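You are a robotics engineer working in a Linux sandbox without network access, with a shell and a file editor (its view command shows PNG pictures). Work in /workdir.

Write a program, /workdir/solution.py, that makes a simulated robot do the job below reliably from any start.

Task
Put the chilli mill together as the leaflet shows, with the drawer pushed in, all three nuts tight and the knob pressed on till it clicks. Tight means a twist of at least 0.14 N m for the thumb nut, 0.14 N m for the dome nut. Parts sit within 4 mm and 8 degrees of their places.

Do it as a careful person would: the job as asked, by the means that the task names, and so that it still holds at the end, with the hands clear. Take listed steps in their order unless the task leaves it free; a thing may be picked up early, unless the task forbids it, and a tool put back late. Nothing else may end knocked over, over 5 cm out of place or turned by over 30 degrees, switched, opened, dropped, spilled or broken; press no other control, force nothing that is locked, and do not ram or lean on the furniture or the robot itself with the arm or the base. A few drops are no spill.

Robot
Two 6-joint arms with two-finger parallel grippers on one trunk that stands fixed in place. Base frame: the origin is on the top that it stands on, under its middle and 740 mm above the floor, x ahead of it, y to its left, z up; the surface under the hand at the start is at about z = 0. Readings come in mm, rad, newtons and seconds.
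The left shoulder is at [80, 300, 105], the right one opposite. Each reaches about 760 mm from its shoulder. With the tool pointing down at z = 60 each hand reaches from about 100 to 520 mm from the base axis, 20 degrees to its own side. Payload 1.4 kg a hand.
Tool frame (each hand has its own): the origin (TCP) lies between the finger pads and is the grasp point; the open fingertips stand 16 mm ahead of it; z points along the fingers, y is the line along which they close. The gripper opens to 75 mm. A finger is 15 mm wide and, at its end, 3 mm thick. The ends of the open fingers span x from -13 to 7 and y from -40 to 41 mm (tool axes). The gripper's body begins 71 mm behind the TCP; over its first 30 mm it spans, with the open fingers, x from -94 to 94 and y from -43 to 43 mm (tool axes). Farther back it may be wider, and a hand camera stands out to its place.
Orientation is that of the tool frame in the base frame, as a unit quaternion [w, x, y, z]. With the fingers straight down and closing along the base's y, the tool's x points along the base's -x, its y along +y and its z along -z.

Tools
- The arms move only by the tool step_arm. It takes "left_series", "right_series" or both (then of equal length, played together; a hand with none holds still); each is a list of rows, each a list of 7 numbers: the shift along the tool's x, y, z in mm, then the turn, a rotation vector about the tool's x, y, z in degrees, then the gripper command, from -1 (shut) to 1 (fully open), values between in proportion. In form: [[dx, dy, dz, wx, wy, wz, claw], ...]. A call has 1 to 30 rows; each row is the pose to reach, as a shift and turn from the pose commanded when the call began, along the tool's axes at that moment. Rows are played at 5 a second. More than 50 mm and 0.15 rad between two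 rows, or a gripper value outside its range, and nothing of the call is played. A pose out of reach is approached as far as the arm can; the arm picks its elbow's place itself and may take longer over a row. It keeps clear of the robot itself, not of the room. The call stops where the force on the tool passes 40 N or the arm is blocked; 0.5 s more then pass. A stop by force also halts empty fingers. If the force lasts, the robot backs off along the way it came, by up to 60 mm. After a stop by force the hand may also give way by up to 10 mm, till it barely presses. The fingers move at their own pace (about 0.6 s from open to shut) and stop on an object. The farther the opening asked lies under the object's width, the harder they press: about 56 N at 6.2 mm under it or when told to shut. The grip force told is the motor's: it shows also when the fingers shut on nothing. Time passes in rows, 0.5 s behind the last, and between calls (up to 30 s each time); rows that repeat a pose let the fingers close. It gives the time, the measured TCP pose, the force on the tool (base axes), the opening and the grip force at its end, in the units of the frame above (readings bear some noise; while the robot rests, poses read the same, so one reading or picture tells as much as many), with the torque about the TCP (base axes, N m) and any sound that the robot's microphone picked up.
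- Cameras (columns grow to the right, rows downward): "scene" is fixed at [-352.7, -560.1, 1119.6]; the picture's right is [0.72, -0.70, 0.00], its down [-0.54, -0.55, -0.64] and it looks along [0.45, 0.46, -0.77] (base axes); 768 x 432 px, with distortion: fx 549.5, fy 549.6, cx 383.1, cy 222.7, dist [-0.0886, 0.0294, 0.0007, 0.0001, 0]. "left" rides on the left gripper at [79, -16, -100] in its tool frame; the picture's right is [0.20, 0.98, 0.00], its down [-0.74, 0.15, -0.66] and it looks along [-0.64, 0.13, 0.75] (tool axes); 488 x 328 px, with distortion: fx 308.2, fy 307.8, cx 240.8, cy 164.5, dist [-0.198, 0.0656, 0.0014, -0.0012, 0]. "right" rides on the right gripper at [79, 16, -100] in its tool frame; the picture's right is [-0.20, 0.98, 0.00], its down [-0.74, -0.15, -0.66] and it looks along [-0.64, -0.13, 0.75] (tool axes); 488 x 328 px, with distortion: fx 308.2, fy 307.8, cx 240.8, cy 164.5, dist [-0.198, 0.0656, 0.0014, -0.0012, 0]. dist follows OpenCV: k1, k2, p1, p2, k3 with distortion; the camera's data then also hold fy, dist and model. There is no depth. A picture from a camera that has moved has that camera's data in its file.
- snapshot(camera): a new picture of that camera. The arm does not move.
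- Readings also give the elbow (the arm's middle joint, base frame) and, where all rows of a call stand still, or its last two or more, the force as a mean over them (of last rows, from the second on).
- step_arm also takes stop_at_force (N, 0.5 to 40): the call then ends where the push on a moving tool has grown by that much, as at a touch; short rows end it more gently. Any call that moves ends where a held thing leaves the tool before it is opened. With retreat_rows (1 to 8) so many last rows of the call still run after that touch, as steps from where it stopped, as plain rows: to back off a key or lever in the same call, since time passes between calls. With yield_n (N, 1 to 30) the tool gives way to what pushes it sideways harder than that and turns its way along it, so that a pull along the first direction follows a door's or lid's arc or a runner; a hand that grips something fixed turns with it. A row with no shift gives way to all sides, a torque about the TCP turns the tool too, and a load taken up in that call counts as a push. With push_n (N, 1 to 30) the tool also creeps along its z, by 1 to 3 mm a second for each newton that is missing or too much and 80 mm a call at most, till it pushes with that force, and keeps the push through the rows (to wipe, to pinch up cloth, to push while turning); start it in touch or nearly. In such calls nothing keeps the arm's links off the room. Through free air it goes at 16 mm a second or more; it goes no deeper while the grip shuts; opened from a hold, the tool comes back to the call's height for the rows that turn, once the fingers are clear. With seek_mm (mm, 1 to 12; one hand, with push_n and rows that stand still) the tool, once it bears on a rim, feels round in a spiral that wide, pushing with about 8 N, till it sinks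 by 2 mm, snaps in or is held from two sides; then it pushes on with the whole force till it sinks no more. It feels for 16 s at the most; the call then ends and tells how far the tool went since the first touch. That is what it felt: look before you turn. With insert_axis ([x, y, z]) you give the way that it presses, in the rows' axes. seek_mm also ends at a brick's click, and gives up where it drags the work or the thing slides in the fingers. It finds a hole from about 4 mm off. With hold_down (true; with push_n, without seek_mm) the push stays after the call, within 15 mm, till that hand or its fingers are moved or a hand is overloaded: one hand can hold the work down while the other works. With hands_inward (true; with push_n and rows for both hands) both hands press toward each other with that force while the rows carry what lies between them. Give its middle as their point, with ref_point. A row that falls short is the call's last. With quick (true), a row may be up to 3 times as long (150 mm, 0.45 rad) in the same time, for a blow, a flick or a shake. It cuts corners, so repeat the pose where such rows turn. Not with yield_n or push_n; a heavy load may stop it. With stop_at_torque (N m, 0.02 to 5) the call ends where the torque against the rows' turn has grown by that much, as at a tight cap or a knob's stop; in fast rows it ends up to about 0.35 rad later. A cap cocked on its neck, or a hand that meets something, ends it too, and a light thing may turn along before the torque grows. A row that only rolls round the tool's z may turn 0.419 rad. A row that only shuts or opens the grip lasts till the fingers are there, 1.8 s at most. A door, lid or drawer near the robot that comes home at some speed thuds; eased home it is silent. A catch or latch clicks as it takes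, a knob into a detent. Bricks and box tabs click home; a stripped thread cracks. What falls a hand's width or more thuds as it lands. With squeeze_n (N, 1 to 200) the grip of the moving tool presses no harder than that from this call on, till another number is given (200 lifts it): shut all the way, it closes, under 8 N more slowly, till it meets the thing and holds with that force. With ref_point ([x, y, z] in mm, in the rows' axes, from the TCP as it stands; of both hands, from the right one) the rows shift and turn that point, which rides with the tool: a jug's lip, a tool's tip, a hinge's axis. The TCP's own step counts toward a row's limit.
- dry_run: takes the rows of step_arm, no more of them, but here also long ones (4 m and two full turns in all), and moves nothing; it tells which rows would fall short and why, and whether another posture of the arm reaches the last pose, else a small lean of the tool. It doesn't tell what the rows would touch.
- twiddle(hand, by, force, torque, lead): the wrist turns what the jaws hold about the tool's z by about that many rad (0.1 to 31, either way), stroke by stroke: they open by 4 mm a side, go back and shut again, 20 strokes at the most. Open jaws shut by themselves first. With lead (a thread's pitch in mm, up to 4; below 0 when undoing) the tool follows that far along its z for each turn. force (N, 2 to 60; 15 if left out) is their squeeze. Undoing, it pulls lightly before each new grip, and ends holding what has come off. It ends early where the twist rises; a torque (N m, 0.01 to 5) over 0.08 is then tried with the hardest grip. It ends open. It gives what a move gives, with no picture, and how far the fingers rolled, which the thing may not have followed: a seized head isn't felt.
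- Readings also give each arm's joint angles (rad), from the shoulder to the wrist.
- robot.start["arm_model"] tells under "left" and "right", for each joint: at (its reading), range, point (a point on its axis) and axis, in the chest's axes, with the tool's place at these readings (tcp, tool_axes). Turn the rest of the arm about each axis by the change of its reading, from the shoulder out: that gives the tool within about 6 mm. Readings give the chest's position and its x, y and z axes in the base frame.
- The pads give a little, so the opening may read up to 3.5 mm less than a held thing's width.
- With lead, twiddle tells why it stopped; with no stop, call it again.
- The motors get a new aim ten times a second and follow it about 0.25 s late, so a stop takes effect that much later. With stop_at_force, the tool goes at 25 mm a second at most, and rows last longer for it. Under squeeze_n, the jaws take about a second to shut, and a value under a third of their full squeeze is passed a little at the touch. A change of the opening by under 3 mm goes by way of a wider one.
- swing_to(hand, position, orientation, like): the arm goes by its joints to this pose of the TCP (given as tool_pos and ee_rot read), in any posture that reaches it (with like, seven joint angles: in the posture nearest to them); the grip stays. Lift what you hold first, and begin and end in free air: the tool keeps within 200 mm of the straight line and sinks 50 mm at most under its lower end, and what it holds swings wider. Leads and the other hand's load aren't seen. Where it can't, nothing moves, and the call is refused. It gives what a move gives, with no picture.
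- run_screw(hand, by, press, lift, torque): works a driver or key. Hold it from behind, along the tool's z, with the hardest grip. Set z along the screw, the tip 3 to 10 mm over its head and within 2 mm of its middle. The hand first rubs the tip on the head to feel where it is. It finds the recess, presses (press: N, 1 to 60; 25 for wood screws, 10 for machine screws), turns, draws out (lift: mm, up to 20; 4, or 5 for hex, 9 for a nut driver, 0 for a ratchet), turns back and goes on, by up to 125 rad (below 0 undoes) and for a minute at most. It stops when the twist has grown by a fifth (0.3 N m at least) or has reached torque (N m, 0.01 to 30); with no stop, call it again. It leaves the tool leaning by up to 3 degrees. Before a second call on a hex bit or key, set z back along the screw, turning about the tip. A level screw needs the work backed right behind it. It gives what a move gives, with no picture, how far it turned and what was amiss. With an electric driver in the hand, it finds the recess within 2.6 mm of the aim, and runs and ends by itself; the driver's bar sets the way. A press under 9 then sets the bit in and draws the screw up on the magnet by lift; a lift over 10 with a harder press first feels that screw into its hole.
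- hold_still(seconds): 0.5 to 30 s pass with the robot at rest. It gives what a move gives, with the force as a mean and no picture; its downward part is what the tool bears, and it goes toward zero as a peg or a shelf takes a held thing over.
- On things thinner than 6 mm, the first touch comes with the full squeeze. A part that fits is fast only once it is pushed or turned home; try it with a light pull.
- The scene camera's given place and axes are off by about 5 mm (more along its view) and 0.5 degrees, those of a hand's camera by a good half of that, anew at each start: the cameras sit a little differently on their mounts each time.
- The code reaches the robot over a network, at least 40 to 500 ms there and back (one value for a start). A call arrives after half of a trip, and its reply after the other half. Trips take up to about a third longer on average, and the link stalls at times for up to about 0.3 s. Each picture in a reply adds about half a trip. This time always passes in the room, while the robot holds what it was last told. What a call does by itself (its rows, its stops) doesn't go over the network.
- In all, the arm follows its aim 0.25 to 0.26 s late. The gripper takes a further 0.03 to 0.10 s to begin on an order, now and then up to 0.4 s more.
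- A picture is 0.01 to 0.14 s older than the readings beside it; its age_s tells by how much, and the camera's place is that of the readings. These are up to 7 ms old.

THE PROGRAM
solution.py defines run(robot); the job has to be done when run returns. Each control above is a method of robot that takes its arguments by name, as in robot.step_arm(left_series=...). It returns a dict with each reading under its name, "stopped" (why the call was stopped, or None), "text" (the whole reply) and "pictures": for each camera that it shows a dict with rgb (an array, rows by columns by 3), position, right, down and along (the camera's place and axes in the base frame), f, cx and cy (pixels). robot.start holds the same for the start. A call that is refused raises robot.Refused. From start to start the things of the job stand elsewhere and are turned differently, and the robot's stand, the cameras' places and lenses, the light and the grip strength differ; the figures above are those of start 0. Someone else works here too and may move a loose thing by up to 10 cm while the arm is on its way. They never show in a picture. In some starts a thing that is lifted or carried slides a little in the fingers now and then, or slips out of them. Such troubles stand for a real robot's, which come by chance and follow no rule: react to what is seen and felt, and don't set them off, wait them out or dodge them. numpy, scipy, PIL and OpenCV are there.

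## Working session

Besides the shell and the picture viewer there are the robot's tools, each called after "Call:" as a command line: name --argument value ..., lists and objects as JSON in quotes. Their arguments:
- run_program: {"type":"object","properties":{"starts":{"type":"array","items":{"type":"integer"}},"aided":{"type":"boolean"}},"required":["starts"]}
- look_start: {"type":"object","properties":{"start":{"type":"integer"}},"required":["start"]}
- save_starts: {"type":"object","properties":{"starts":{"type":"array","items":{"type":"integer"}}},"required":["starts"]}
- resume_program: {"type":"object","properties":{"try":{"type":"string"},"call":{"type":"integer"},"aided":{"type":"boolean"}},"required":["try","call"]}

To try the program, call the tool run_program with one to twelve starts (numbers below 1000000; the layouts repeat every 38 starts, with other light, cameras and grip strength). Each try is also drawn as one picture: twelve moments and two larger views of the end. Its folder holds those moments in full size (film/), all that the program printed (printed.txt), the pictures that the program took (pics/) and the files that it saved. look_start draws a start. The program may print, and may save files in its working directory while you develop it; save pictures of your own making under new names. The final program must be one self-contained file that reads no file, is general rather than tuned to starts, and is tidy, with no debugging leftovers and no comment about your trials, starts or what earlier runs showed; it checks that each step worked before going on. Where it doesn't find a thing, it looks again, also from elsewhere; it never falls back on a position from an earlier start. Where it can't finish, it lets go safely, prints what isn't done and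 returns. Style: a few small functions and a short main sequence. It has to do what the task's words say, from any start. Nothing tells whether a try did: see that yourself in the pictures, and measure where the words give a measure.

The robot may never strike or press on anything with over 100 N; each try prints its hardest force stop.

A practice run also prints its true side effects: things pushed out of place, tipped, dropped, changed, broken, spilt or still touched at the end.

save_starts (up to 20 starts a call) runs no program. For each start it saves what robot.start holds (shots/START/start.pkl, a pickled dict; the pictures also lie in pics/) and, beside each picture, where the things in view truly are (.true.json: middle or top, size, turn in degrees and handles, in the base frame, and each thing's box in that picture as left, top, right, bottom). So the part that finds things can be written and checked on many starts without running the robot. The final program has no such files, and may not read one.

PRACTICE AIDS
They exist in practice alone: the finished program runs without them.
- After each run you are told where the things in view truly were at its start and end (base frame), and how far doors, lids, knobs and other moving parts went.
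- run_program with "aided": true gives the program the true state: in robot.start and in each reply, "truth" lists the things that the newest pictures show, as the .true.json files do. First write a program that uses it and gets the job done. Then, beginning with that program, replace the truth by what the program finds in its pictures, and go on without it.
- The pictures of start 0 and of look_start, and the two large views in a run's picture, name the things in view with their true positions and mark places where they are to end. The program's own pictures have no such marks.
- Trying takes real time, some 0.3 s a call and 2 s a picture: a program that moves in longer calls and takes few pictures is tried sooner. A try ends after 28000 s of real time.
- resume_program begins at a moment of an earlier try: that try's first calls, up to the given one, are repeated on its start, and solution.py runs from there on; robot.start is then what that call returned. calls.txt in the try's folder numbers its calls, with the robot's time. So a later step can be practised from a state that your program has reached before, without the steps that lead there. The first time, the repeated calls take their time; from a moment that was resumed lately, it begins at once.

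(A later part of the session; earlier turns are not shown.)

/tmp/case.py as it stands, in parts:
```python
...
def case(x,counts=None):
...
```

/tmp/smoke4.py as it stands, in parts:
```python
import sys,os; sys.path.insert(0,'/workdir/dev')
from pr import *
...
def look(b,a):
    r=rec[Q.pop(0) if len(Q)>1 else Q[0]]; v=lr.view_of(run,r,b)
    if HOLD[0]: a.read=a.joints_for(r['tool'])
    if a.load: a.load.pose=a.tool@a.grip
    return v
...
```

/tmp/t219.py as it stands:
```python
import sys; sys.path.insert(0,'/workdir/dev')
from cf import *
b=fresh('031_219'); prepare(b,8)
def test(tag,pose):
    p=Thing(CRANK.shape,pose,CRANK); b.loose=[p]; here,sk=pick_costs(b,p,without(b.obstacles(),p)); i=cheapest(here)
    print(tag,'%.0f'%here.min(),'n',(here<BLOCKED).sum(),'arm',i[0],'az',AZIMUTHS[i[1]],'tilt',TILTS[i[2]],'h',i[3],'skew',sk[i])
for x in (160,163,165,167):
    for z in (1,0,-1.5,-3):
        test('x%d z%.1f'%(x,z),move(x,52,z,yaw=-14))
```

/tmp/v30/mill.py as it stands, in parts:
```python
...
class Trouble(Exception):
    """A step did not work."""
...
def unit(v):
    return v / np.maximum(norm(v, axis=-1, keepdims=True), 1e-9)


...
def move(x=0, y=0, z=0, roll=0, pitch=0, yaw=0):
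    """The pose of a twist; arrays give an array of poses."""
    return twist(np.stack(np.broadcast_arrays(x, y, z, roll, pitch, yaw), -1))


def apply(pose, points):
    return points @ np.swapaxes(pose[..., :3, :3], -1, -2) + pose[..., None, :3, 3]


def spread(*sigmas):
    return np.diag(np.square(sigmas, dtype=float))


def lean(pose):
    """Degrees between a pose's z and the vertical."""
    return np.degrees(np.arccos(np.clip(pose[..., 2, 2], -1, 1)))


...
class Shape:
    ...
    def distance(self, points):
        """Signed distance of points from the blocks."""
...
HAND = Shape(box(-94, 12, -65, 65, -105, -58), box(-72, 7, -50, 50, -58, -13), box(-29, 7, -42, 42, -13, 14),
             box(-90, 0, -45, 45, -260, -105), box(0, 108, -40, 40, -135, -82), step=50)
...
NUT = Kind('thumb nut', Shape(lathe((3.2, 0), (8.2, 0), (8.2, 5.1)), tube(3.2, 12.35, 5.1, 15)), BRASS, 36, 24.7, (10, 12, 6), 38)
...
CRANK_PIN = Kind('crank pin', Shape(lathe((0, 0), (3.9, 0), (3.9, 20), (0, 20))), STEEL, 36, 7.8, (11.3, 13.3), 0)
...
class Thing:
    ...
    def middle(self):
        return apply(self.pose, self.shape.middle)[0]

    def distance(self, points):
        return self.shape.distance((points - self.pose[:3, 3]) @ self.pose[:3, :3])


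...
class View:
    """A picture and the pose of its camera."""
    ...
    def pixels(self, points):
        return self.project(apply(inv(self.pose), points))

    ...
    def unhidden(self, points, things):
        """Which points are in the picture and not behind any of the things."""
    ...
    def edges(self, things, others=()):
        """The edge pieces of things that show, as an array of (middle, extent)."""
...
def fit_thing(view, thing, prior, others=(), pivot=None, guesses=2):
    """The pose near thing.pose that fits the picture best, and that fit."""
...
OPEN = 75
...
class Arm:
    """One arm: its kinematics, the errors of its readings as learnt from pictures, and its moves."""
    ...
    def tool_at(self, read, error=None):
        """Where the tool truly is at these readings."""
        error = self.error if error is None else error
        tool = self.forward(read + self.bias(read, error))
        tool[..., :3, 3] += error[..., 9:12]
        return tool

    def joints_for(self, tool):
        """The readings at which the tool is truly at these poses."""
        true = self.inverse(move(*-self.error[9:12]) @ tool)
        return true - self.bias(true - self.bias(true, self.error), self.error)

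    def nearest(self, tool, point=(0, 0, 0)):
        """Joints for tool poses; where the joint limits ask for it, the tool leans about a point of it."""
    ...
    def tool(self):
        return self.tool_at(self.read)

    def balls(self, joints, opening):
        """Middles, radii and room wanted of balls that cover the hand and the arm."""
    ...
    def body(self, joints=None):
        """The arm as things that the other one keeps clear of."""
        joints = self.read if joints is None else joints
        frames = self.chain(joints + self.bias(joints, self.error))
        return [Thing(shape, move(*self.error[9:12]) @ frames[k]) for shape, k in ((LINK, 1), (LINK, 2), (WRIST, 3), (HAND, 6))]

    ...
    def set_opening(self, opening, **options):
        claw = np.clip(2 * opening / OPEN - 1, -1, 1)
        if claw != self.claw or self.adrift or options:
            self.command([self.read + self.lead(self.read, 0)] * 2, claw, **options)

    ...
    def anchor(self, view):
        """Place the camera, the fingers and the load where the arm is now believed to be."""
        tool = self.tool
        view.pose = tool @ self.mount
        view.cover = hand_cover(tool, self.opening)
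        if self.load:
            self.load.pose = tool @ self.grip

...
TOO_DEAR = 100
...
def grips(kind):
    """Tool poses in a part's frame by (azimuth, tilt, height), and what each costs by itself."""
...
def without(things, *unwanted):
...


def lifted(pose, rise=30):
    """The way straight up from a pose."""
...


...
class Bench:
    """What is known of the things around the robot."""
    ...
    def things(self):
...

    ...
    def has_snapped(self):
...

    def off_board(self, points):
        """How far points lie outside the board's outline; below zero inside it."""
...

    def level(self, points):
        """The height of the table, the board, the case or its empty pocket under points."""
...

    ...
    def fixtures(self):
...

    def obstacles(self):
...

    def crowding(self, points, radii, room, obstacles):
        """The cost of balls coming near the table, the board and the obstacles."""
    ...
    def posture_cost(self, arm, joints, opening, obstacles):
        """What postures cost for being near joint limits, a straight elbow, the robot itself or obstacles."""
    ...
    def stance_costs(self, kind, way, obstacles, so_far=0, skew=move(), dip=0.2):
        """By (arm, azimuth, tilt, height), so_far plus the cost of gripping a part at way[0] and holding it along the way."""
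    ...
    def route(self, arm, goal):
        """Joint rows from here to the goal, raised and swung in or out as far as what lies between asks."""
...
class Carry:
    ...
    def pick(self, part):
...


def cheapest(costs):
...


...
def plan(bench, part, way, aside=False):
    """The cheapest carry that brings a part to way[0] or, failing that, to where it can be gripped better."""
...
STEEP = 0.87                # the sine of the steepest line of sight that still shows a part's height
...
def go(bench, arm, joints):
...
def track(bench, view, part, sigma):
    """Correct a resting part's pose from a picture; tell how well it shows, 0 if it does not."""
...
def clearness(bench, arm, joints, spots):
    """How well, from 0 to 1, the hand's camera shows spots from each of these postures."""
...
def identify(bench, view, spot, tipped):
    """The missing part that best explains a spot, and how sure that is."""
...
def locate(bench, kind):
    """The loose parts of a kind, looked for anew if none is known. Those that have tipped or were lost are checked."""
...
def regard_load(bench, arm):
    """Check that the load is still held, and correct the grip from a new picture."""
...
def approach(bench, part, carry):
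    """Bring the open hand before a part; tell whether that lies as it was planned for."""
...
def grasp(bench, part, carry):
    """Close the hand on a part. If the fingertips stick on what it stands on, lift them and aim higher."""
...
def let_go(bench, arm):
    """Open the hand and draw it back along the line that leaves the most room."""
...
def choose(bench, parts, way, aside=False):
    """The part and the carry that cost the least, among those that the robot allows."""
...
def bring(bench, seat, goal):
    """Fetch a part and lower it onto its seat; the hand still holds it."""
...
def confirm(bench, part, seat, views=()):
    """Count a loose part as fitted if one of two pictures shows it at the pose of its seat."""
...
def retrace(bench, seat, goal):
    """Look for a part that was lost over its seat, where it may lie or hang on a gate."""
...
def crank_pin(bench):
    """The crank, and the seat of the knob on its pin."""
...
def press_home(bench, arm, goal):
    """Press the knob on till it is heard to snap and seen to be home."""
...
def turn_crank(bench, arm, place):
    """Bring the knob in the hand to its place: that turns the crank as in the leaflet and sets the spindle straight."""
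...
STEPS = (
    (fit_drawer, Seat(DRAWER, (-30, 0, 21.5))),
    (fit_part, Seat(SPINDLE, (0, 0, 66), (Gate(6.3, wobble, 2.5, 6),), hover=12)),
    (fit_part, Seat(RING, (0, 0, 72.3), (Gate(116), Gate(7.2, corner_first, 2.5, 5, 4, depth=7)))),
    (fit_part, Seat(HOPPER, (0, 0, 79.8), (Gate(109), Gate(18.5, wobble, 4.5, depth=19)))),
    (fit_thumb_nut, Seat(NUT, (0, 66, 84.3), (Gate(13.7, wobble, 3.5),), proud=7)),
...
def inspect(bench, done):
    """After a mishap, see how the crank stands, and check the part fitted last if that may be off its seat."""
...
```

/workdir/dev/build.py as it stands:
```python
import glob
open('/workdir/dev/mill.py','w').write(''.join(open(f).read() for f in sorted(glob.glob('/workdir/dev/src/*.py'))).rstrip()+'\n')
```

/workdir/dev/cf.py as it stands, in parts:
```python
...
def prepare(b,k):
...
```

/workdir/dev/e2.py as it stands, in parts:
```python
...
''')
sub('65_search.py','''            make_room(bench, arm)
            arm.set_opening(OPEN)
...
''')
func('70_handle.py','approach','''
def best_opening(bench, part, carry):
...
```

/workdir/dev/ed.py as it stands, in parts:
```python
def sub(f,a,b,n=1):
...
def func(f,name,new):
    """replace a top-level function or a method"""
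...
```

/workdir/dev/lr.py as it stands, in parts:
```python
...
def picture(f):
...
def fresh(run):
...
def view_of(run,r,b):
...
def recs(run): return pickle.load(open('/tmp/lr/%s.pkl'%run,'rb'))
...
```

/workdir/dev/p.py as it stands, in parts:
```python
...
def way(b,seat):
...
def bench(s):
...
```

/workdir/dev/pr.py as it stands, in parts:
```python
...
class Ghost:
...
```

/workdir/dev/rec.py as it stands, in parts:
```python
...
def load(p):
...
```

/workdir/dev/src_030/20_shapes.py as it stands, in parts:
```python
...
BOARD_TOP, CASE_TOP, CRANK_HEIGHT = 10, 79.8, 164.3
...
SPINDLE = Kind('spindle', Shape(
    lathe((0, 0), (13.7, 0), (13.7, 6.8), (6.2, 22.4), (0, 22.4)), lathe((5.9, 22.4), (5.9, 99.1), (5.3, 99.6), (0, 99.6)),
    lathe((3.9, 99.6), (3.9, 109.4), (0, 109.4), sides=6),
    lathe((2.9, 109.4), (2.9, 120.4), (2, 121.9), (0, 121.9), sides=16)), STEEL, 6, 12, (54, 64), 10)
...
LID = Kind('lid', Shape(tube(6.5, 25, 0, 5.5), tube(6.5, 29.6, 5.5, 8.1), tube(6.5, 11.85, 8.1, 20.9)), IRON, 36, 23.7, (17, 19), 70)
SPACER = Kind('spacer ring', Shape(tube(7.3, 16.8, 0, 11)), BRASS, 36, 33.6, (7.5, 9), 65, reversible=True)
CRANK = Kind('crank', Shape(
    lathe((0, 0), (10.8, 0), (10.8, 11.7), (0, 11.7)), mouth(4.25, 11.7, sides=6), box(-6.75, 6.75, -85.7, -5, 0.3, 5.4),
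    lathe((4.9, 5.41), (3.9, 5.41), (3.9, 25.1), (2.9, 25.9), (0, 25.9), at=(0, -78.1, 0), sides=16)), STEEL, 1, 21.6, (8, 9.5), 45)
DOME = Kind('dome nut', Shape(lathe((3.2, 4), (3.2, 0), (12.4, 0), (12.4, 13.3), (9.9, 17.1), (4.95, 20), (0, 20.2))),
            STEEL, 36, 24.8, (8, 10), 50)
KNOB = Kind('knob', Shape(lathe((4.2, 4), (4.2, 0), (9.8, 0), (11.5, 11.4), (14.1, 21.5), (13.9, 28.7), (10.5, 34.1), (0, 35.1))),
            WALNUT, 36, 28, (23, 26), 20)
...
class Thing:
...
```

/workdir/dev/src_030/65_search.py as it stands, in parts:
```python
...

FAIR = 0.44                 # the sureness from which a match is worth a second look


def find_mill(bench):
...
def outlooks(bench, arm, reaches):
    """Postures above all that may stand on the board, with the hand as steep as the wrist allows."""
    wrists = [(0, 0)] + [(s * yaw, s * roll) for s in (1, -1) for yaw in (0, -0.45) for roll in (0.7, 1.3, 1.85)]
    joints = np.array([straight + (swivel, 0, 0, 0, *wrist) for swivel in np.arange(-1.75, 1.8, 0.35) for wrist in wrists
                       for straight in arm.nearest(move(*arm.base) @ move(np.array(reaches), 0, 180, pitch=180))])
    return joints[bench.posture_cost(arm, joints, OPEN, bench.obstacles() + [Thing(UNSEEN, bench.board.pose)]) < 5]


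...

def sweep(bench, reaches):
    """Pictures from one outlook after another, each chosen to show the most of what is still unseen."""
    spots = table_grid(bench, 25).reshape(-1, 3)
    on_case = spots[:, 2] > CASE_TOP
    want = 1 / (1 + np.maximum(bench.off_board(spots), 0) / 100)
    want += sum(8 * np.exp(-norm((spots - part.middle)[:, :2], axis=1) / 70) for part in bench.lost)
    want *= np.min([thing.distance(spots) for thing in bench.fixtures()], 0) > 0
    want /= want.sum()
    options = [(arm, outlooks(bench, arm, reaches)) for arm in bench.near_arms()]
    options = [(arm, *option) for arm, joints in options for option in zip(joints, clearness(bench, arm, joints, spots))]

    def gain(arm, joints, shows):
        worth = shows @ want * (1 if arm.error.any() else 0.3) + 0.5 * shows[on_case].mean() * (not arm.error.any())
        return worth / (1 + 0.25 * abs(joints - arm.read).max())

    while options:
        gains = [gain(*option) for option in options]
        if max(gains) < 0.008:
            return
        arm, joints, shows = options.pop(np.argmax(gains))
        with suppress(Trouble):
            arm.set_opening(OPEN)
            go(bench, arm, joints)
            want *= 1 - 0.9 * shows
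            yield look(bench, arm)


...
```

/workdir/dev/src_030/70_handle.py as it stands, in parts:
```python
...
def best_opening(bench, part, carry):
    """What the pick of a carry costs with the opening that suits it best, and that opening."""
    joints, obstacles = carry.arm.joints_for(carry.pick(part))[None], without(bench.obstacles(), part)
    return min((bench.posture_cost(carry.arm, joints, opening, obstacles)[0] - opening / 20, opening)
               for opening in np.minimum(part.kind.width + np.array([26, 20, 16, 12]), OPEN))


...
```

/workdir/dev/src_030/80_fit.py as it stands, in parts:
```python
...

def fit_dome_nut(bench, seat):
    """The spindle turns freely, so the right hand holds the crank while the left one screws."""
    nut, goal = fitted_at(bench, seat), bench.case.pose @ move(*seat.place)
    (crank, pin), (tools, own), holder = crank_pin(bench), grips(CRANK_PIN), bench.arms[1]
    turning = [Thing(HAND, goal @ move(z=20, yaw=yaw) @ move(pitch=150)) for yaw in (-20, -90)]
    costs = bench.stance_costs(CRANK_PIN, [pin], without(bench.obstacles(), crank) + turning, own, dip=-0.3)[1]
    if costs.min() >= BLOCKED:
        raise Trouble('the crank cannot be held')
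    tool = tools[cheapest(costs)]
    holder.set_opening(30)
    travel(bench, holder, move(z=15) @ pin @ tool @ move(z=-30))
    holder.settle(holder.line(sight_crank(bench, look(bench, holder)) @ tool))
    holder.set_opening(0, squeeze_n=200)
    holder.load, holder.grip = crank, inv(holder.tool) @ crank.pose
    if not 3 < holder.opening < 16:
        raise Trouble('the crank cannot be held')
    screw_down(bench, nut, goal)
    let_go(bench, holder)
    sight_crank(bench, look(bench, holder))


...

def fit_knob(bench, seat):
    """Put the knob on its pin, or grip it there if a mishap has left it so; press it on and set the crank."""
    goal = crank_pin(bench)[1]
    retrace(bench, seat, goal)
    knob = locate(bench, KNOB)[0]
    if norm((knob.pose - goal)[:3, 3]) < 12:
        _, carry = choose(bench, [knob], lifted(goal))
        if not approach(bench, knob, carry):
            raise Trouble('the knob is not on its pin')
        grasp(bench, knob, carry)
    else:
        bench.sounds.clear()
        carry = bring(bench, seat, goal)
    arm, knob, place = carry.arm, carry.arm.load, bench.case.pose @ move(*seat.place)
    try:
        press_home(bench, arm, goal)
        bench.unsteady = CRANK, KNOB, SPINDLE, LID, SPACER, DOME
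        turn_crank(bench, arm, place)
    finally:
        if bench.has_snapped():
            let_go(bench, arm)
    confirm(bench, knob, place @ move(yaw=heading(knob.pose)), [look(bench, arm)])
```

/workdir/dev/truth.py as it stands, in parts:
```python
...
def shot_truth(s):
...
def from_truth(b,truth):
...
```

```bash
cd /workdir/dev; cat > /tmp/e32.py <<'EOF'
import sys; sys.path.insert(0,'/workdir/dev')
from ed import *
# 3: plan picks out of the surface
func('50_plan','way_out','''
    def surfaced(self, part):
        """A part's pose, raised by as much as it seems to be sunk into the table or the board."""
        points = apply(part.pose, part.shape.points[::3])
        return move(z=np.clip((BOARD_TOP * (self.off_board(points) < -4) - points[:, 2]).max(), 0, 6)) @ part.pose

    def way_out(self, part):
        """Poses straight up from a part till it is free; over the case that is above all of the mill."""
        foot = part.pose[:3, 3]
        rise = self.case.pose[2, 3] + (200 if self.fitted[1:] else 110) - foot[2] if self.level(foot) > CASE_TOP else 0
        return lifted(self.surfaced(part), max(rise, 30))
''')
sub('70_handle',"    joints, obstacles = carry.arm.joints_for(carry.pick(part))[None], without(bench.obstacles(), part)\n",
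"    joints = carry.arm.joints_for(bench.surfaced(part) @ carry.tool @ carry.skew)[None]\n    obstacles = without(bench.obstacles(), part)\n")
# 1: challenge
func('65_search','review','''
def challenge(bench, view, part, support):
    """Put a missing part in the place of a known one if it explains a picture clearly better."""
    bench.loose.remove(part)
    rival, sureness = identify(bench, view, part.middle, lean(part.pose) > 20)
    bench.loose.append(rival if sureness > max(support + 0.04, 0.5) and rival.kind is not part.kind else part)


def review(bench, view):
    """Follow the loose parts that a picture should show; one that it does not show is only a hint from now on."""
    for part in list(bench.loose):
        screens = without(bench.things(), part) + view.cover + view.near
        if view.unhidden(apply(part.pose, part.shape.points[::5]), screens).mean() > 0.7:
            support = track(bench, view, part, 4)
            if not support:
                bench.loose.remove(part)
                bench.hints.append(part)
            elif bench.vain_looks:
                challenge(bench, view, part, support)
''')
# 2, 4: vantages
sub('65_search',"FAIR = 0.44                 # the sureness from which a match is worth a second look\n",
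"FAIR = 0.44                 # the sureness from which a match is worth a second look\nWRISTS = [(0, 0)] + [(side * yaw, side * roll) for side in (1, -1) for yaw in (0, -0.45) for roll in (0.7, 1.3, 1.85)]\n")
sub('65_search',"    wrists = [(0, 0)] + [(s * yaw, s * roll) for s in (1, -1) for yaw in (0, -0.45) for roll in (0.7, 1.3, 1.85)]\n","")
sub('65_search',"for wrist in wrists","for wrist in WRISTS")
sub('65_search',"def sweep(bench, reaches):",'''def vantages(bench, arm, point):
    """Postures a little short of a point over the mill, and what they cost, not least for showing the case badly."""
    x, y, z = point - arm.base
    back, up, pitch = (grid.ravel() for grid in np.meshgrid((0, 60, 120, 180), (0, 50, 90), (120, 140, 160, 180)))
    tools = move(*arm.base, yaw=np.degrees(np.arctan2(y, x))) @ move(np.hypot(x, y) - back, 0, z + up, pitch=pitch)
    joints = np.array([straight + (swivel, 0, 0, 0, *wrist)
                       for straight in arm.joints_for(tools) for swivel in (-0.2, 0, 0.2) for wrist in WRISTS])
    spots = apply(bench.case.pose, np.array(list(product((-40, 0, 40), (-70, 0, 70), [CASE_TOP + 9]))))
    costs = bench.posture_cost(arm, joints, OPEN, bench.obstacles()) + 0.5 * abs(joints - arm.read).max(1)
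    points, radii, room = arm.balls(joints, OPEN)
    costs += bench.crowding(points, radii, room + 30, bench.things())
    return joints, costs + 12 * (1 - clearness(bench, arm, joints, spots).mean(1))


def look_from(bench, arm, joints):
    arm.set_opening(OPEN)
    go(bench, arm, joints)
    return look(bench, arm)


def sweep(bench, reaches):''')
sub('65_search','''            arm.set_opening(OPEN)
            go(bench, arm, joints)
            want *= 1 - 0.9 * shows
            yield look(bench, arm)
''','''            view = look_from(bench, arm, joints)
            want *= 1 - 0.9 * shows
            yield view
''')
sub('80_fit',"def fit_dome_nut(bench, seat):",'''def take_bearings(bench, arm, point):
    """Learn an arm's errors near a point from two pictures of the case, with the wrist rolled either way."""
    joints, costs = vantages(bench, arm, point)
    for rolled in (joints[:, 5] > 0, joints[:, 5] <= 0):
        if costs[rolled].min() < TOO_DEAR:
            with suppress(Trouble):
                look_from(bench, arm, joints[rolled][np.argmin(costs[rolled])])


def fit_dome_nut(bench, seat):''')
sub('80_fit','''    tool = tools[cheapest(costs)]
    holder.set_opening(30)
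''','''    tool = tools[cheapest(costs)]
    if (pin @ tool @ holder.mount)[2, 2] > -0.15:       # the camera will look over the case
        take_bearings(bench, holder, pin[:3, 3])
    holder.set_opening(30)
''')
func('80_fit','fit_knob','''
def look_at_knob(bench, arm, knob):
    """A picture that shows the knob together with the case, as nearly along the crank as may be."""
    joints, costs = vantages(bench, arm, knob.middle)
    rays = unit((arm.tool_at(joints) @ arm.mount)[:, :3, 3] - knob.middle)
    shows = clearness(bench, arm, joints, knob.middle + 16 * np.r_[np.eye(3), -np.eye(3)]) > 0
    return look_from(bench, arm, joints[np.argmin(costs + 30 * (1 - shows.mean(1)) + 4 * abs(rays[:, 0]) + 4 * (rays[:, 2] > STEEP))])


def grip_knob(bench, knob):
    """Grip the knob where it sits on its pin."""
    knob.failed, knob.vetted = [], True
    for _ in range(2):
        _, carry = choose(bench, [knob], lifted(knob.pose))
        if approach(bench, knob, carry):
            grasp(bench, knob, carry)
            return carry.arm
        if knob not in bench.loose:
            break
    raise Trouble('the knob is not on its pin')


def set_crank(bench, arm, knob, place):
    """A hand on the knob hardly sees the case: judge the crank's turn from farther back, and correct it. Give the last picture."""
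    for corrections_left in (3, 2, 1, 0):
        view = look_at_knob(bench, arm, knob)
        pose, fit = fit_thing(view, Thing(knob.shape, place, KNOB), spread(4, 1.2, 1.2, 1, 1, 1), without(bench.things(), knob))
        miss = (pose - place)[0, 3]
        if fit.support < 0.3 or abs(miss) < 1.8 or not corrections_left:
            return view
        knob.pose = pose
        arm = grip_knob(bench, knob)
        goal = move(-miss) @ knob.pose
        try:
            regard_load(bench, arm)
            turn_crank(bench, arm, goal)
        finally:
            let_go(bench, arm)


def fit_knob(bench, seat):
    """Put the knob on its pin, or grip it there if a mishap has left it so; press it on and set the crank."""
    goal, place = crank_pin(bench)[1], bench.case.pose @ move(*seat.place)
    retrace(bench, seat, goal)
    knob = locate(bench, KNOB)[0]
    if norm((knob.pose - goal)[:3, 3]) < 12:
        arm = grip_knob(bench, knob)
    else:
        bench.sounds.clear()
        arm = bring(bench, seat, goal).arm
    knob = arm.load
    try:
        press_home(bench, arm, goal)
        bench.unsteady = CRANK, KNOB, SPINDLE, LID, SPACER, DOME
        turn_crank(bench, arm, place)
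    finally:
        if bench.has_snapped():
            let_go(bench, arm)
    confirm(bench, knob, place, [set_crank(bench, arm, knob, place)])
''')
EOF
python /tmp/e32.py && python build.py && python lint.py; cat cf.py; cat /tmp/pall.py; cat /tmp/smoke4.py; grep -n "KNOB = \|DOME = \|NUT = " -A3 src/20_shapes.py
```

```text
undefined set()
unused ['run', 'run']
2311 lines; longest 135
from lr import *
import time,glob
def events(run):
    b=fresh(run); R=recs(run); C=b.case.pose; i=0; out=[]
    for k,(_,s) in enumerate(STEPS):
        if k==0: continue
        G=C@move(*s.place)
        def near(r):
            d=apply(r['tool'],np.array([[0,0,9.]]))[0]-G[:3,3]
            return norm(d[:2])<9 and -7<d[2]-s.proud-s.kind.heights[0]<(18 if s.kind in(SPINDLE,HOPPER) else 10) and abs(r['w']-s.kind.width)<4
        js=[j for j in range(i,len(R)-1) if near(R[j]) and R[j+1]['w']>R[j]['w']+9 and R[j+1]['n']-R[j]['n']<5]
        if js: i=js[0]+1; out.append((k,s,G@move(z=s.proud),R[i],R[i-1]))
    return b,out
def prepare(b,k):
    b.loose=[]; b.fitted=[Thing(s.kind.shape,b.case.pose@move(*s.place),s.kind) for _,s in STEPS[:k]]
if __name__=='__main__':
  rows=[]
  for f in sorted(glob.glob('/tmp/lr/*.pkl')):
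    run=f[8:-4]; b,ev=events(run)
    for k,s,G,r,r0 in ev:
        prepare(b,k); v=view_of(run,r,b); p=Thing(s.kind.shape,G,s.kind); share=v.inside(v.pixels(apply(G,p.shape.points))).mean(); el=unit(v.pose[:3,3]-p.middle)[2]; el0=unit(r0['pose'][:3,3]-p.middle)[2]
        sup=track(b,v,p,2); off=untwist(inv(G)@p.pose); txt=''
        for d in ((0,0,7),(3,3,7),(-3,-3,7),(3,-3,7),(-3,3,7)):
            G2=move(*-np.array(d))@G; q=Thing(s.kind.shape,G2,s.kind); keep=[t.pose for t in b.things()]
            b.case.pose=move(z=-7)@b.case.pose
            for t in b.fitted: t.pose=move(z=-7)@t.pose
            s2=track(b,v,q,2); txt+=' %s%.2f'%('ACC' if s2 and on_seat(q,G2) else '   ',s2)
            for t,o in zip(b.things(),keep): t.pose=o
        rows.append((k,'%s %s %3d share %.2f el %.2f/%.2f s%.2f %s %s |%s'%(s.kind.name[:6],run,r['n'],share,el0,el,sup,'ok ' if on_seat(p,G) else 'OFF',off,txt)))
  for k,t in sorted(rows):
    if k in(1,2,3,6,7,8): print(t)
import sys; sys.path.insert(0,sys.argv[1]); import mill; sys.path.insert(0,'/workdir/dev')
from p import *
for s in map(int,sys.argv[2:]):
    b=bench(s); out=[]
    for f,seat in STEPS:
        kind=seat.kind; ps=[p for p in b.loose if p.kind is kind]; G=b.case.pose@move(*seat.place)
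        if not ps: b.fitted.append(Thing(kind.shape,G,kind)); continue
        p=ps[0]; txt=kind.name[-4:]
        for k in range(3):
            c=plan(b,p,way(b,seat)); txt+=' %s%.0f/%d'%(c.arm.side[0],c.cost,180-lean(c.tool))
            if c.final or c.cost>=BLOCKED: break
            p.pose=after(b,p,c.goal)
        out.append(txt); b.loose.remove(p); p.pose=G; b.fitted.append(p)
        if kind in (NUT,DOME):
            a,t=best_stroke(b,kind,G,without(b.obstacles(),p)); out[-1]+=' [%s%d/%d]'%(a.side[0],len(t),180-lean(t[0]))
    print(s,' | '.join(out),flush=True)
import sys,os; sys.path.insert(0,'/workdir/dev')
from pr import *
import lr,cf
os.makedirs('/tmp/sm4',exist_ok=True); os.chdir('/tmp/sm4'); run='029_232'
R=H.R=Ghost(run,9999,[]); rec={r['n']:r for r in lr.recs(run)}
b=Bench(R); from_truth(b,shot_truth(232)); cf.prepare(b,3); Q=[]
def look(b,a):
    r=rec[Q.pop(0) if len(Q)>1 else Q[0]]; v=lr.view_of(run,r,b)
    if HOLD[0]: a.read=a.joints_for(r['tool'])
    if a.load: a.load.pose=a.tool@a.grip
    return v
mill.look=look; HOLD=[1]
for a in b.arms: a.read=a.aim=a.parked
a=b.arms[0]; tool=rec[197]['tool']; pad=apply(tool,np.array([[0,0,9.]]))[0]
p=Thing(HOPPER.shape,move(*pad[:2],10,yaw=61),HOPPER); b.loose=[p]; a.read=a.aim=a.joints_for(tool); c=Carry(0,a,inv(p.pose)@tool,b.case.pose@move(z=79.8))
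Q[:]=[197]
try: mill.grasp(b,p,c)
except Trouble as e: print(e,heading(p.pose))
p.pose=move(*pad[:2],10,yaw=61); a.load,a.grip,a.opening=p,inv(tool)@p.pose,58; Q[:]=[200]
try: mill.check_grip(b,c)
except Trouble as e: print(e,heading(p.pose))
a.load=None; HOLD[0]=0; a.read=a.aim=a.joints_for(rec[225]['tool']); Q[:]=[249,259]
try: mill.confirm(b,p,c.goal,[lr.view_of(run,rec[225],b)])
except Trouble as e: print(e,heading(p.pose),a.tool[:3,3])
b.loose=[]; b.fitted[-1].suspect=True; Q[:]=[174]; mill.inspect(b,3); print([t.kind.name for t in b.fitted],b.fitted[-1].suspect)
b.loose=[p]; c=plan(b,p,lifted(b.case.pose@move(z=79.8),120)); print(c.cost,c.final,c.arm.side)
159:WALNUT = (0.3, -0.24, -0.88), (0.21, 0.24, 0.69)
160-
161-
162-@dataclass(frozen=True, eq=False)
--
187:NUT = Kind('thumb nut', Shape(lathe((3.2, 0), (8.2, 0), (8.2, 5.1)), tube(3.2, 12.35, 5.1, 15)), BRASS, 36, 24.7, (10, 12, 6), 38)
188-LID = Kind('lid', Shape(tube(6.5, 25, 0, 5.5), tube(6.5, 29.6, 5.5, 8.1), tube(6.5, 11.85, 8.1, 20.9)), IRON, 36, 23.7, (17, 19), 70)
189-SPACER = Kind('spacer ring', Shape(tube(7.3, 16.8, 0, 11)), BRASS, 36, 33.6, (7.5, 9), 65, reversible=True)
190-CRANK = Kind('crank', Shape(
--
193:DOME = Kind('dome nut', Shape(lathe((3.2, 4), (3.2, 0), (12.4, 0), (12.4, 13.3), (9.9, 17.1), (4.95, 20), (0, 20.2))),
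194-            STEEL, 36, 24.8, (8, 10), 50)
195:KNOB = Kind('knob', Shape(lathe((4.2, 4), (4.2, 0), (9.8, 0), (11.5, 11.4), (14.1, 21.5), (13.9, 28.7), (10.5, 34.1), (0, 35.1))),
196-            WALNUT, 36, 28, (23, 26), 20)
197-CRANK_PIN = Kind('crank pin', Shape(lathe((0, 0), (3.9, 0), (3.9, 20), (0, 20))), STEEL, 36, 7.8, (11.3, 13.3), 0)
198-PARTS = (DRAWER, SPINDLE, RING, HOPPER, NUT, NUT, LID, SPACER, CRANK, DOME, KNOB)
```

```bash
cd /workdir/dev; cat > /tmp/vt.py <<'EOF'
import sys; sys.path.insert(0,'/workdir/dev'); import mill
from p import *
import time
np.set_printoptions(precision=2,suppress=True,linewidth=220)
LOG=[]
def fake_view(b,a):
    v=View(b.robot.start['pictures'][a.side]); a.anchor(v); v.near=b.fixtures()+a.twin.body()+a.body()[:1]; return v
def plen(v,things,others):
    e=v.edges(things,others); return norm(v.pixels(e[:,0]+e[:,1])-v.pixels(e[:,0]),axis=1).sum()
def gap(b,a,path):
    pts,r,_=a.balls(path,a.opening); return min((t.distance(pts)-r).min() for t in b.things())
def look_from(b,a,j):
    a.opening=OPEN; path=b.route(a,j); g=gap(b,a,path[1:] if len(path)>1 else path); a.read=j; v=fake_view(b,a); K=b.case.pose[:3,3]+(0,-78,190)
    LOG.append('%s d%s roll%.1f yaw%.1f case %d ray%s dist%d gap %d/%d'%(a.side[0],(a.tool[:3,3]-K).round(),j[5],j[4],plen(v,[b.case],b.things()),unit(v.pose[:3,3]-K),norm(v.pose[:3,3]-K),g,gap(b,a,j[None]))); return v
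mill.look_from=look_from
seen=set()
for s in map(int,sys.argv[1:]):
    b=bench(s); y=round(b.case.pose[1,3])
    if y in seen: continue
    seen.add(y); LOG.clear(); t0=time.time()
    b.loose=[]; b.fitted=[Thing(q.kind.shape,b.case.pose@move(*q.place),q.kind) for _,q in STEPS[:10]]
    for a in b.arms: a.read=a.parked
    (crank,pin),(tools,own),holder=crank_pin(b),grips(CRANK_PIN),b.arms[1]; goal=b.fitted[-1].pose
    turning=[Thing(HAND,goal@move(z=20,yaw=yaw)@move(pitch=150)) for yaw in (-20,-90)]
    costs=b.stance_costs(CRANK_PIN,[pin],without(b.obstacles(),crank)+turning,own,dip=-0.3)[1]; tool=tools[cheapest(costs)]
    up=(pin@tool@holder.mount)[2,2]
    if up>-0.15: mill.take_bearings(b,holder,pin[:3,3])
    holder.opening=30; path=b.route(holder,holder.nearest(move(z=15)@pin@tool@move(z=-30))); g=gap(b,holder,path); holder.read=holder.parked
    print(s,y,'cam %.2f'%up,' | '.join(LOG),'gap %d'%g); LOG.clear()
    place=b.case.pose@move(*STEPS[-1][1].place); knob=Thing(KNOB.shape,place,KNOB); b.loose=[knob]
    c=plan(b,knob,lifted(place)); a=c.arm; a.read=a.joints_for(c.pick(knob)@move(z=-40))
    mill.look_at_knob(b,a,knob); print('      knob %.0f tilt %d'%(c.cost,180-lean(c.tool)),c.final,LOG[0],'%.1fs'%(time.time()-t0),flush=True)
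EOF
export OPENBLAS_NUM_THREADS=1; (python /tmp/vt.py $(seq 0 18) > /tmp/vt1.txt 2>&1 &) ; python /tmp/vt.py $(seq 19 37) > /tmp/vt2.txt 2>&1; sleep 3; cat /tmp/vt1.txt /tmp/vt2.txt
```

```text
0 10 cam 0.18 r d[-61.  -2.  11.] roll0.7 yaw-0.4 case 1858 ray[-0.79 -0.19  0.59] dist180 gap 29/47 | r d[ 14. -51.  43.] roll-1.8 yaw0.5 case 690 ray[-0.04 -0.67  0.74] dist193 gap 44/53 gap 27
      knob 0 tilt 30 True r d[ 14. -51.  61.] roll-1.8 yaw0.5 case 644 ray[-0.04 -0.63  0.78] dist207 gap 54/54 1.3s
4 110 cam 0.18 r d[-84.  51.  59.] roll0.7 yaw-0.4 case 1691 ray[-0.8  -0.16  0.58] dist203 gap 35/58 | r d[ 10. -42.  24.] roll-1.3 yaw0.5 case 1074 ray[-0.03 -0.68  0.73] dist173 gap 37/37 gap 27
      knob 0 tilt 30 True l d[-39. 131.  50.] roll1.9 yaw-0.4 case 1542 ray[-0.14  0.71  0.69] dist248 gap 39/39 1.4s
5 -40 cam 0.18 r d[-114.   39.   59.] roll0.7 yaw-0.4 case 1802 ray[-0.88 -0.07  0.48] dist245 gap 65/86 | r d[ 11. -44.  66.] roll-1.8 yaw0.0 case 1299 ray[ 0.04 -0.7   0.71] dist207 gap 42/62 gap 27
      knob 0 tilt 30 True r d[ 11. -44.  84.] roll-1.8 yaw0.0 case 1278 ray[ 0.04 -0.66  0.75] dist220 gap 39/55 1.3s
6 60 cam 0.18 r d[-80.  58.  59.] roll0.7 yaw-0.4 case 1446 ray[-0.81 -0.09  0.57] dist203 gap 33/58 | r d[ 14. -45.  43.] roll-1.8 yaw0.5 case 803 ray[-0.01 -0.65  0.76] dist190 gap 52/52 gap 27
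      knob 0 tilt 30 True r d[ 14. -45.  61.] roll-1.8 yaw0.5 case 708 ray[-0.   -0.61  0.79] dist204 gap 53/53 1.5s
12 -90 cam 0.18 r d[-108.   54.   59.] roll0.7 yaw-0.4 case 1458 ray[-0.87  0.05  0.48] dist244 gap 59/86 | r d[  4. -45.  66.] roll-1.8 yaw0.0 case 1272 ray[-0.07 -0.7   0.71] dist206 gap 42/62 gap 27
      knob 0 tilt 30 True r d[  4. -45.  84.] roll-1.8 yaw0.0 case 1251 ray[-0.06 -0.65  0.75] dist219 gap 39/55 1.2s
19 10 cam 0.18 r d[-61.  -2.  11.] roll0.7 yaw-0.4 case 1847 ray[-0.79 -0.2   0.59] dist179 gap 29/47 | r d[ 14. -51.  43.] roll-1.8 yaw0.5 case 683 ray[-0.05 -0.67  0.74] dist192 gap 44/53 gap 27
      knob 0 tilt 30 True r d[ 14. -51.  61.] roll-1.8 yaw0.5 case 639 ray[-0.04 -0.62  0.78] dist206 gap 54/54 1.4s
20 60 cam 0.18 r d[-80.  58.  59.] roll0.7 yaw-0.5 case 1334 ray[-0.81 -0.09  0.58] dist203 gap 33/58 | r d[ 14. -45.  43.] roll-1.9 yaw0.4 case 792 ray[-0.01 -0.66  0.75] dist189 gap 52/52 gap 27
      knob 0 tilt 30 True r d[ 14. -45.  61.] roll-1.9 yaw0.4 case 695 ray[-0.01 -0.61  0.79] dist203 gap 53/53 1.4s
21 110 cam 0.18 r d[-84.  51.  59.] roll0.7 yaw-0.4 case 1690 ray[-0.8  -0.16  0.57] dist203 gap 35/58 | r d[ 10. -42.  24.] roll-1.3 yaw0.5 case 1079 ray[-0.03 -0.69  0.73] dist173 gap 37/37 gap 27
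      knob 0 tilt 30 True l d[-39. 131.  50.] roll1.8 yaw-0.5 case 1544 ray[-0.14  0.71  0.69] dist248 gap 39/39 1.3s
26 -90 cam 0.18 r d[-108.   54.   59.] roll0.7 yaw-0.4 case 1470 ray[-0.88  0.05  0.48] dist245 gap 59/86 | r d[  4. -45.  66.] roll-1.8 yaw0.0 case 1277 ray[-0.06 -0.7   0.71] dist206 gap 42/62 gap 27
      knob 0 tilt 30 True r d[  4. -45.  84.] roll-1.8 yaw0.0 case 1257 ray[-0.06 -0.65  0.75] dist219 gap 39/55 1.2s
27 410 cam 0.43 r d[ -6. -54.  46.] roll1.9 yaw-0.4 case 1505 ray[-0.36 -0.59  0.72] dist194 gap 55/55 | r d[   5. -101.   79.] roll-1.8 yaw0.0 case 1347 ray[ 0.19 -0.83  0.53] dist253 gap 59/110 gap 25
      knob 0 tilt 30 True l d[-71. -15.  84.] roll-1.8 yaw0.0 case 1661 ray[-0.37 -0.42  0.83] dist223 gap 36/83 0.9s
28 510 cam 0.82 r d[ -48. -166.   96.] roll1.8 yaw-0.5 case 1361 ray[-0.35 -0.72  0.6 ] dist317 gap 179/179 | r d[ -10. -158.   79.] roll-1.9 yaw-0.0 case 1157 ray[ 0.13 -0.88  0.45] dist298 gap 156/156 gap 22
      knob 0 tilt 30 True l d[  4. -45.  34.] roll-1.8 yaw0.0 case 1149 ray[ 0.03 -0.68  0.74] dist184 gap 33/34 1.2s
30 -40 cam 0.18 r d[-114.   39.   59.] roll0.7 yaw-0.5 case 1720 ray[-0.87 -0.07  0.48] dist245 gap 65/86 | r d[ 11. -44.  66.] roll-1.9 yaw-0.0 case 1297 ray[ 0.04 -0.7   0.71] dist206 gap 42/62 gap 27
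      knob 0 tilt 30 True r d[ 11. -44.  84.] roll-1.9 yaw-0.0 case 1273 ray[ 0.03 -0.66  0.75] dist219 gap 39/55 1.3s
37 210 cam 0.18 r d[-125.    6.   28.] roll1.3 yaw-0.4 case 1315 ray[-0.82 -0.22  0.52] dist233 gap 59/74 | r d[  0. -31.  43.] roll-1.8 yaw0.5 case 933 ray[ 0.01 -0.62  0.78] dist182 gap 50/50 gap 27
      knob 0 tilt 30 True l d[-31. 101. 151.] roll1.8 yaw-0.5 case 1113 ray[-0.21  0.56  0.8 ] dist312 gap 37/120 1.4s
```

```bash
cd /workdir/dev; python - <<'EOF'
from ed import *
sub('80_fit',"[2, 2] > -0.15:       # the camera will look over the case","[2, 2] > 0.3:         # the camera will look over the case")
EOF
python build.py; export OPENBLAS_NUM_THREADS=1
cat > /tmp/t212.py <<'EOF'
import sys; sys.path.insert(0,'/workdir/dev')
from cf import *
for run in sys.argv[1:]:
  b=fresh(run); true=list(b.loose)
  print(run,[(p.kind.name,p.middle.round()) for p in true if p.kind in (NUT,DOME)])
  for r in recs(run):
    if r['n']>52: break
    for victim in [p for p in true if p.kind in (NUT,DOME)]:
        v=view_of(run,r,b); p=Thing(DOME.shape,victim.pose,DOME)
        b.loose=[q for q in true if q.kind not in (NUT,DOME)]+[p]
        if v.unhidden(apply(p.pose,p.shape.points[::5]),without(b.things(),p)+v.cover+v.near).mean()>0.7:
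            s=track(b,v,p,4); b.loose.remove(p); rival,sure=identify(b,v,p.middle,False); b.loose.append(p); b.vain_looks=1; review(b,v); b.vain_looks=0
            print(r['n'],victim.kind.name,victim.middle.round(),'as dome %.2f'%s,rival and rival.kind.name,'%.2f'%sure,'->',[q.kind.name for q in b.loose if q.kind in (NUT,DOME)],len(b.loose),flush=True); b.hints=[]
EOF
cat > /tmp/smoke5.py <<'EOF'
import sys,os; sys.path.insert(0,'/workdir/dev')
from pr import *
import lr,cf
os.makedirs('/tmp/sm4',exist_ok=True); os.chdir('/tmp/sm4'); run='031_213'
R=H.R=Ghost(run,9999,[]); rs=lr.recs(run)
b=Bench(R); from_truth(b,shot_truth(213)); cf.prepare(b,10)
r=rs[-1]; a=b.arms[r['side']=='right']
for x in b.arms: x.read=x.aim=x.parked
a.read=a.aim=a.joints_for(r['tool'])
def look(b,a):
    v=lr.view_of(run,r,b); v.pose=move(-4)@v.pose
    if a.load: a.load.pose=a.tool@a.grip
    print('look',a.side,a.tool[:3,3].round(1),a.opening,a.load and a.load.pose[:3,3].round(1))
    return v
mill.look=look; mill.Arm.holds=lambda s,k: True
place=b.case.pose@move(*STEPS[-1][1].place); knob=Thing(KNOB.shape,place,KNOB); b.loose=[knob]; print(place[:3,3])
v=mill.set_crank(b,a,knob,place)
try: mill.confirm(b,knob,place,[v]); print('confirmed')
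except Trouble as e: print(e)
b.sounds.append('snap'); mill.inspect(b,10)
try: mill.fit_knob(b,STEPS[-1][1])
except Trouble as e: print(e)
EOF
(timeout 100 python /tmp/t212.py 031_212 > /tmp/o1.txt 2>&1 &); timeout 100 python /tmp/smoke5.py 2>&1 | tail -70; sleep 15; cat /tmp/o1.txt
```

```text
[315.5  31.9 180.7]
look left [277.4 163.5 250.3] 75.0 None
look left [294.9  52.  258.3] 54.0 None
look left [305.6  36.6 210.9] 54.0 None
look left [305.6  36.6 210.9] 27 [307.7  33.3 180. ]
look left [313.3  36.6 210.9] 27 [315.4  33.2 180.1]
look left [277.3 164.6 249.7] 75.0 None
look left [294.9  52.  258.3] 54.0 None
look left [305.6  36.6 210.9] 54.0 None
look left [305.6  36.6 210.9] 27 [307.7  33.3 180. ]
look left [313.3  36.6 210.9] 27 [315.4  33.2 180.1]
look left [277.3 164.6 249.7] 75.0 None
look left [294.9  52.  258.3] 54.0 None
look left [305.6  36.6 210.9] 54.0 None
look left [305.6  36.6 210.9] 27 [307.7  33.3 180. ]
look left [313.3  36.6 210.9] 27 [315.4  33.2 180.1]
look left [277.3 164.6 249.7] 75.0 None
look right [291.8  10.  261.8] 75.0 None
the knob is not on its seat
look left [298.5 137.3 231.6] 75.0 None
look left [297.5  52.7 253.6] 54.0 None
look left [305.9  36.8 210.9] 54.0 None
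look left [305.9  36.8 210.9] 27 [307.6  33.3 180. ]
look left [313.7  35.4 211.5] 27 [315.5  31.9 180.7]
look left [277.6 163.2 250.3] 75.0 None
look left [294.9  52.  258.3] 54.0 None
look left [305.6  36.6 210.9] 54.0 None
look left [305.6  36.6 210.9] 27 [307.7  33.3 180. ]
look left [313.3  36.6 210.9] 27 [315.4  33.2 180.1]
look left [277.3 164.6 249.7] 75.0 None
look left [294.9  52.  258.3] 54.0 None
look left [305.6  36.6 210.9] 54.0 None
look left [305.6  36.6 210.9] 27 [307.7  33.3 180. ]
look left [313.3  36.6 210.9] 27 [315.4  33.2 180.1]
look left [277.3 164.6 249.7] 75.0 None
look left [294.9  52.  258.3] 54.0 None
look left [305.6  36.6 210.9] 54.0 None
look left [305.6  36.6 210.9] 27 [307.7  33.3 180. ]
look left [313.3  36.6 210.9] 27 [315.4  33.2 180.1]
look left [277.3 164.6 249.7] 75.0 None
look right [291.8  10.  261.8] 75.0 None
the knob is not on its seat
031_212 [('thumb nut', array([ 160., -252.,   12.])), ('thumb nut', array([ 156., -104.,    8.])), ('dome nut', array([ 254., -213.,   20.]))]
13 thumb nut [ 160. -252.   12.] as dome 0.38 thumb nut 0.33 -> ['dome nut'] 9
13 dome nut [ 254. -213.   20.] as dome 0.41 dome nut 0.46 -> ['dome nut'] 9
15 thumb nut [ 156. -104.    8.] as dome 0.74 thumb nut 0.73 -> ['dome nut'] 9
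17 thumb nut [ 160. -252.   12.] as dome 0.37 thumb nut 0.32 -> ['dome nut'] 9
17 dome nut [ 254. -213.   20.] as dome 0.64 dome nut 0.64 -> ['dome nut'] 9
25 thumb nut [ 156. -104.    8.] as dome 0.63 thumb nut 0.69 -> ['thumb nut'] 9
38 thumb nut [ 160. -252.   12.] as dome 0.33 dome nut 0.16 -> [] 8
38 dome nut [ 254. -213.   20.] as dome 0.85 dome nut 0.86 -> ['dome nut'] 9
41 thumb nut [ 160. -252.   12.] as dome 0.50 thumb nut 0.44 -> ['thumb nut'] 9
41 dome nut [ 254. -213.   20.] as dome 0.77 dome nut 0.80 -> ['dome nut'] 9
43 thumb nut [ 156. -104.    8.] as dome 0.83 thumb nut 0.80 -> ['dome nut'] 9
43 dome nut [ 254. -213.   20.] as dome 0.90 dome nut 0.90 -> ['dome nut'] 9
49 thumb nut [ 160. -252.   12.] as dome 0.39 thumb nut 0.40 -> ['dome nut'] 9
49 dome nut [ 254. -213.   20.] as dome 0.82 dome nut 0.83 -> ['dome nut'] 9
51 thumb nut [ 156. -104.    8.] as dome 0.74 thumb nut 0.77 -> ['dome nut'] 9
```

```bash
cd /workdir/dev; python - <<'EOF'
from ed import *
func('65_search','challenge','''
def challenge(bench, view, part):
    """Put a missing part in the place of a known one if it explains a picture better."""
    bench.loose.remove(part)
    rival, sureness = identify(bench, view, part.middle, lean(part.pose) > 20)
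    bench.loose.append(rival if sureness > 0.55 and rival.kind is not part.kind else part)
''')
sub('65_search','''            support = track(bench, view, part, 4)
            if not support:
''','''            if not track(bench, view, part, 4):
''')
sub('65_search',"challenge(bench, view, part, support)","challenge(bench, view, part)")
EOF
python build.py; python lint.py; export OPENBLAS_NUM_THREADS=1; mkdir -p /tmp/v32; cp mill.py /tmp/v32/
(timeout 60 python /tmp/t212.py 031_212 > /tmp/o1.txt 2>&1; timeout 30 python /tmp/t219.py >> /tmp/o1.txt 2>&1 )& timeout 60 python /tmp/pall.py /tmp/v32 28 22 23 29 2>&1 | tail; timeout 30 python /tmp/smoke4.py 2>&1 | tail; wait; cat /tmp/o1.txt
```

```text
undefined set()
unused ['run', 'run']
2310 lines; longest 135
28 awer l7/15 l0/15 | ndle l0/30 | ring l14/30 l4/45 | pper l0/30 |  nut l1/37 [l6/15] |  nut l0/22 [l7/30] | lid l0/22 | ring l0/22 | rank r12/37 l1/30 |  nut l0/30 [l7/45] | knob l0/30
22 awer l0/15 | ndle l0/22 | ring r4/45 | pper r0/37 |  nut r18/82 r1/52 [l8/30] |  nut r0/22 [r8/30] | lid l0/30 | ring l0/29 | rank l6/22 l0/30 |  nut r0/30 [l7/45]
23 awer l1/7 | ndle l0/15 | ring l4/45 | pper l0/37 |  nut l0/22 [l7/30] |  nut r0/22 [r8/37] | lid l0/22 | ring l0/22 | rank r1/45 |  nut l0/30 [l7/52] | knob l0/30
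29 awer l5/15 l0/15 | ndle l0/22 | ring l4/45 | pper r0/37 |  nut l0/22 [l8/30] |  nut l1/37 [r8/30] | lid r2/37 | ring l0/30 | rank l0/30 |  nut r0/30 [l7/45] | knob r0/30
the hopper is turned otherwise than it seemed 33.969129073262664
the hopper has slid in the fingers 34.0732996623848
the hopper is not on its seat -26.896344417510747 [263.4 130.5 222.5]
['drawer', 'spindle', 'burr ring'] False
0.23901234567901233 True left
031_212 [('thumb nut', array([ 160., -252.,   12.])), ('thumb nut', array([ 156., -104.,    8.])), ('dome nut', array([ 254., -213.,   20.]))]
13 thumb nut [ 160. -252.   12.] as dome 0.38 thumb nut 0.33 -> ['dome nut'] 9
13 dome nut [ 254. -213.   20.] as dome 0.41 dome nut 0.46 -> ['dome nut'] 9
15 thumb nut [ 156. -104.    8.] as dome 0.74 thumb nut 0.73 -> ['thumb nut'] 9
17 thumb nut [ 160. -252.   12.] as dome 0.37 thumb nut 0.32 -> ['dome nut'] 9
17 dome nut [ 254. -213.   20.] as dome 0.64 dome nut 0.64 -> ['dome nut'] 9
25 thumb nut [ 156. -104.    8.] as dome 0.63 thumb nut 0.69 -> ['thumb nut'] 9
38 thumb nut [ 160. -252.   12.] as dome 0.33 dome nut 0.16 -> [] 8
38 dome nut [ 254. -213.   20.] as dome 0.85 dome nut 0.86 -> ['dome nut'] 9
41 thumb nut [ 160. -252.   12.] as dome 0.50 thumb nut 0.44 -> ['thumb nut'] 9
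41 dome nut [ 254. -213.   20.] as dome 0.77 dome nut 0.80 -> ['dome nut'] 9
43 thumb nut [ 156. -104.    8.] as dome 0.83 thumb nut 0.80 -> ['thumb nut'] 9
43 dome nut [ 254. -213.   20.] as dome 0.90 dome nut 0.90 -> ['dome nut'] 9
49 thumb nut [ 160. -252.   12.] as dome 0.39 thumb nut 0.40 -> ['dome nut'] 9
49 dome nut [ 254. -213.   20.] as dome 0.82 dome nut 0.83 -> ['dome nut'] 9
51 thumb nut [ 156. -104.    8.] as dome 0.74 thumb nut 0.77 -> ['thumb nut'] 9
x160 z1.0 4 n 62 arm 1 az 70 tilt 7.5 h 1 skew 1
x160 z0.0 4 n 32 arm 1 az 70 tilt 7.5 h 1 skew 1
x160 z-1.5 4 n 32 arm 1 az 70 tilt 7.5 h 1 skew 1
x160 z-3.0 4 n 32 arm 1 az 70 tilt 7.5 h 1 skew 1
x163 z1.0 4 n 60 arm 1 az 70 tilt 7.5 h 1 skew 1
x163 z0.0 4 n 32 arm 0 az 290 tilt 0.0 h 1 skew 2
x163 z-1.5 4 n 32 arm 0 az 290 tilt 0.0 h 1 skew 2
x163 z-3.0 4 n 32 arm 0 az 290 tilt 0.0 h 1 skew 2
x165 z1.0 4 n 58 arm 0 az 270 tilt 7.5 h 1 skew 2
x165 z0.0 4 n 32 arm 0 az 280 tilt 0.0 h 1 skew 2
x165 z-1.5 4 n 32 arm 0 az 280 tilt 0.0 h 1 skew 2
x165 z-3.0 4 n 32 arm 0 az 280 tilt 0.0 h 1 skew 2
x167 z1.0 4 n 58 arm 1 az 90 tilt 7.5 h 1 skew 1
x167 z0.0 4 n 32 arm 1 az 110 tilt 0.0 h 1 skew 1
x167 z-1.5 4 n 32 arm 1 az 110 tilt 0.0 h 1 skew 1
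x167 z-3.0 4 n 32 arm 1 az 110 tilt 0.0 h 1 skew 1
```

```bash
cd /workdir/dev; cp -r src src_032; cp mill.py /workdir/solution.py; python -c "import ast;ast.parse(open('/workdir/solution.py').read())"; pkill -f /tmp/t212.py; pkill -f pall.py
```

```text
(no output)
```

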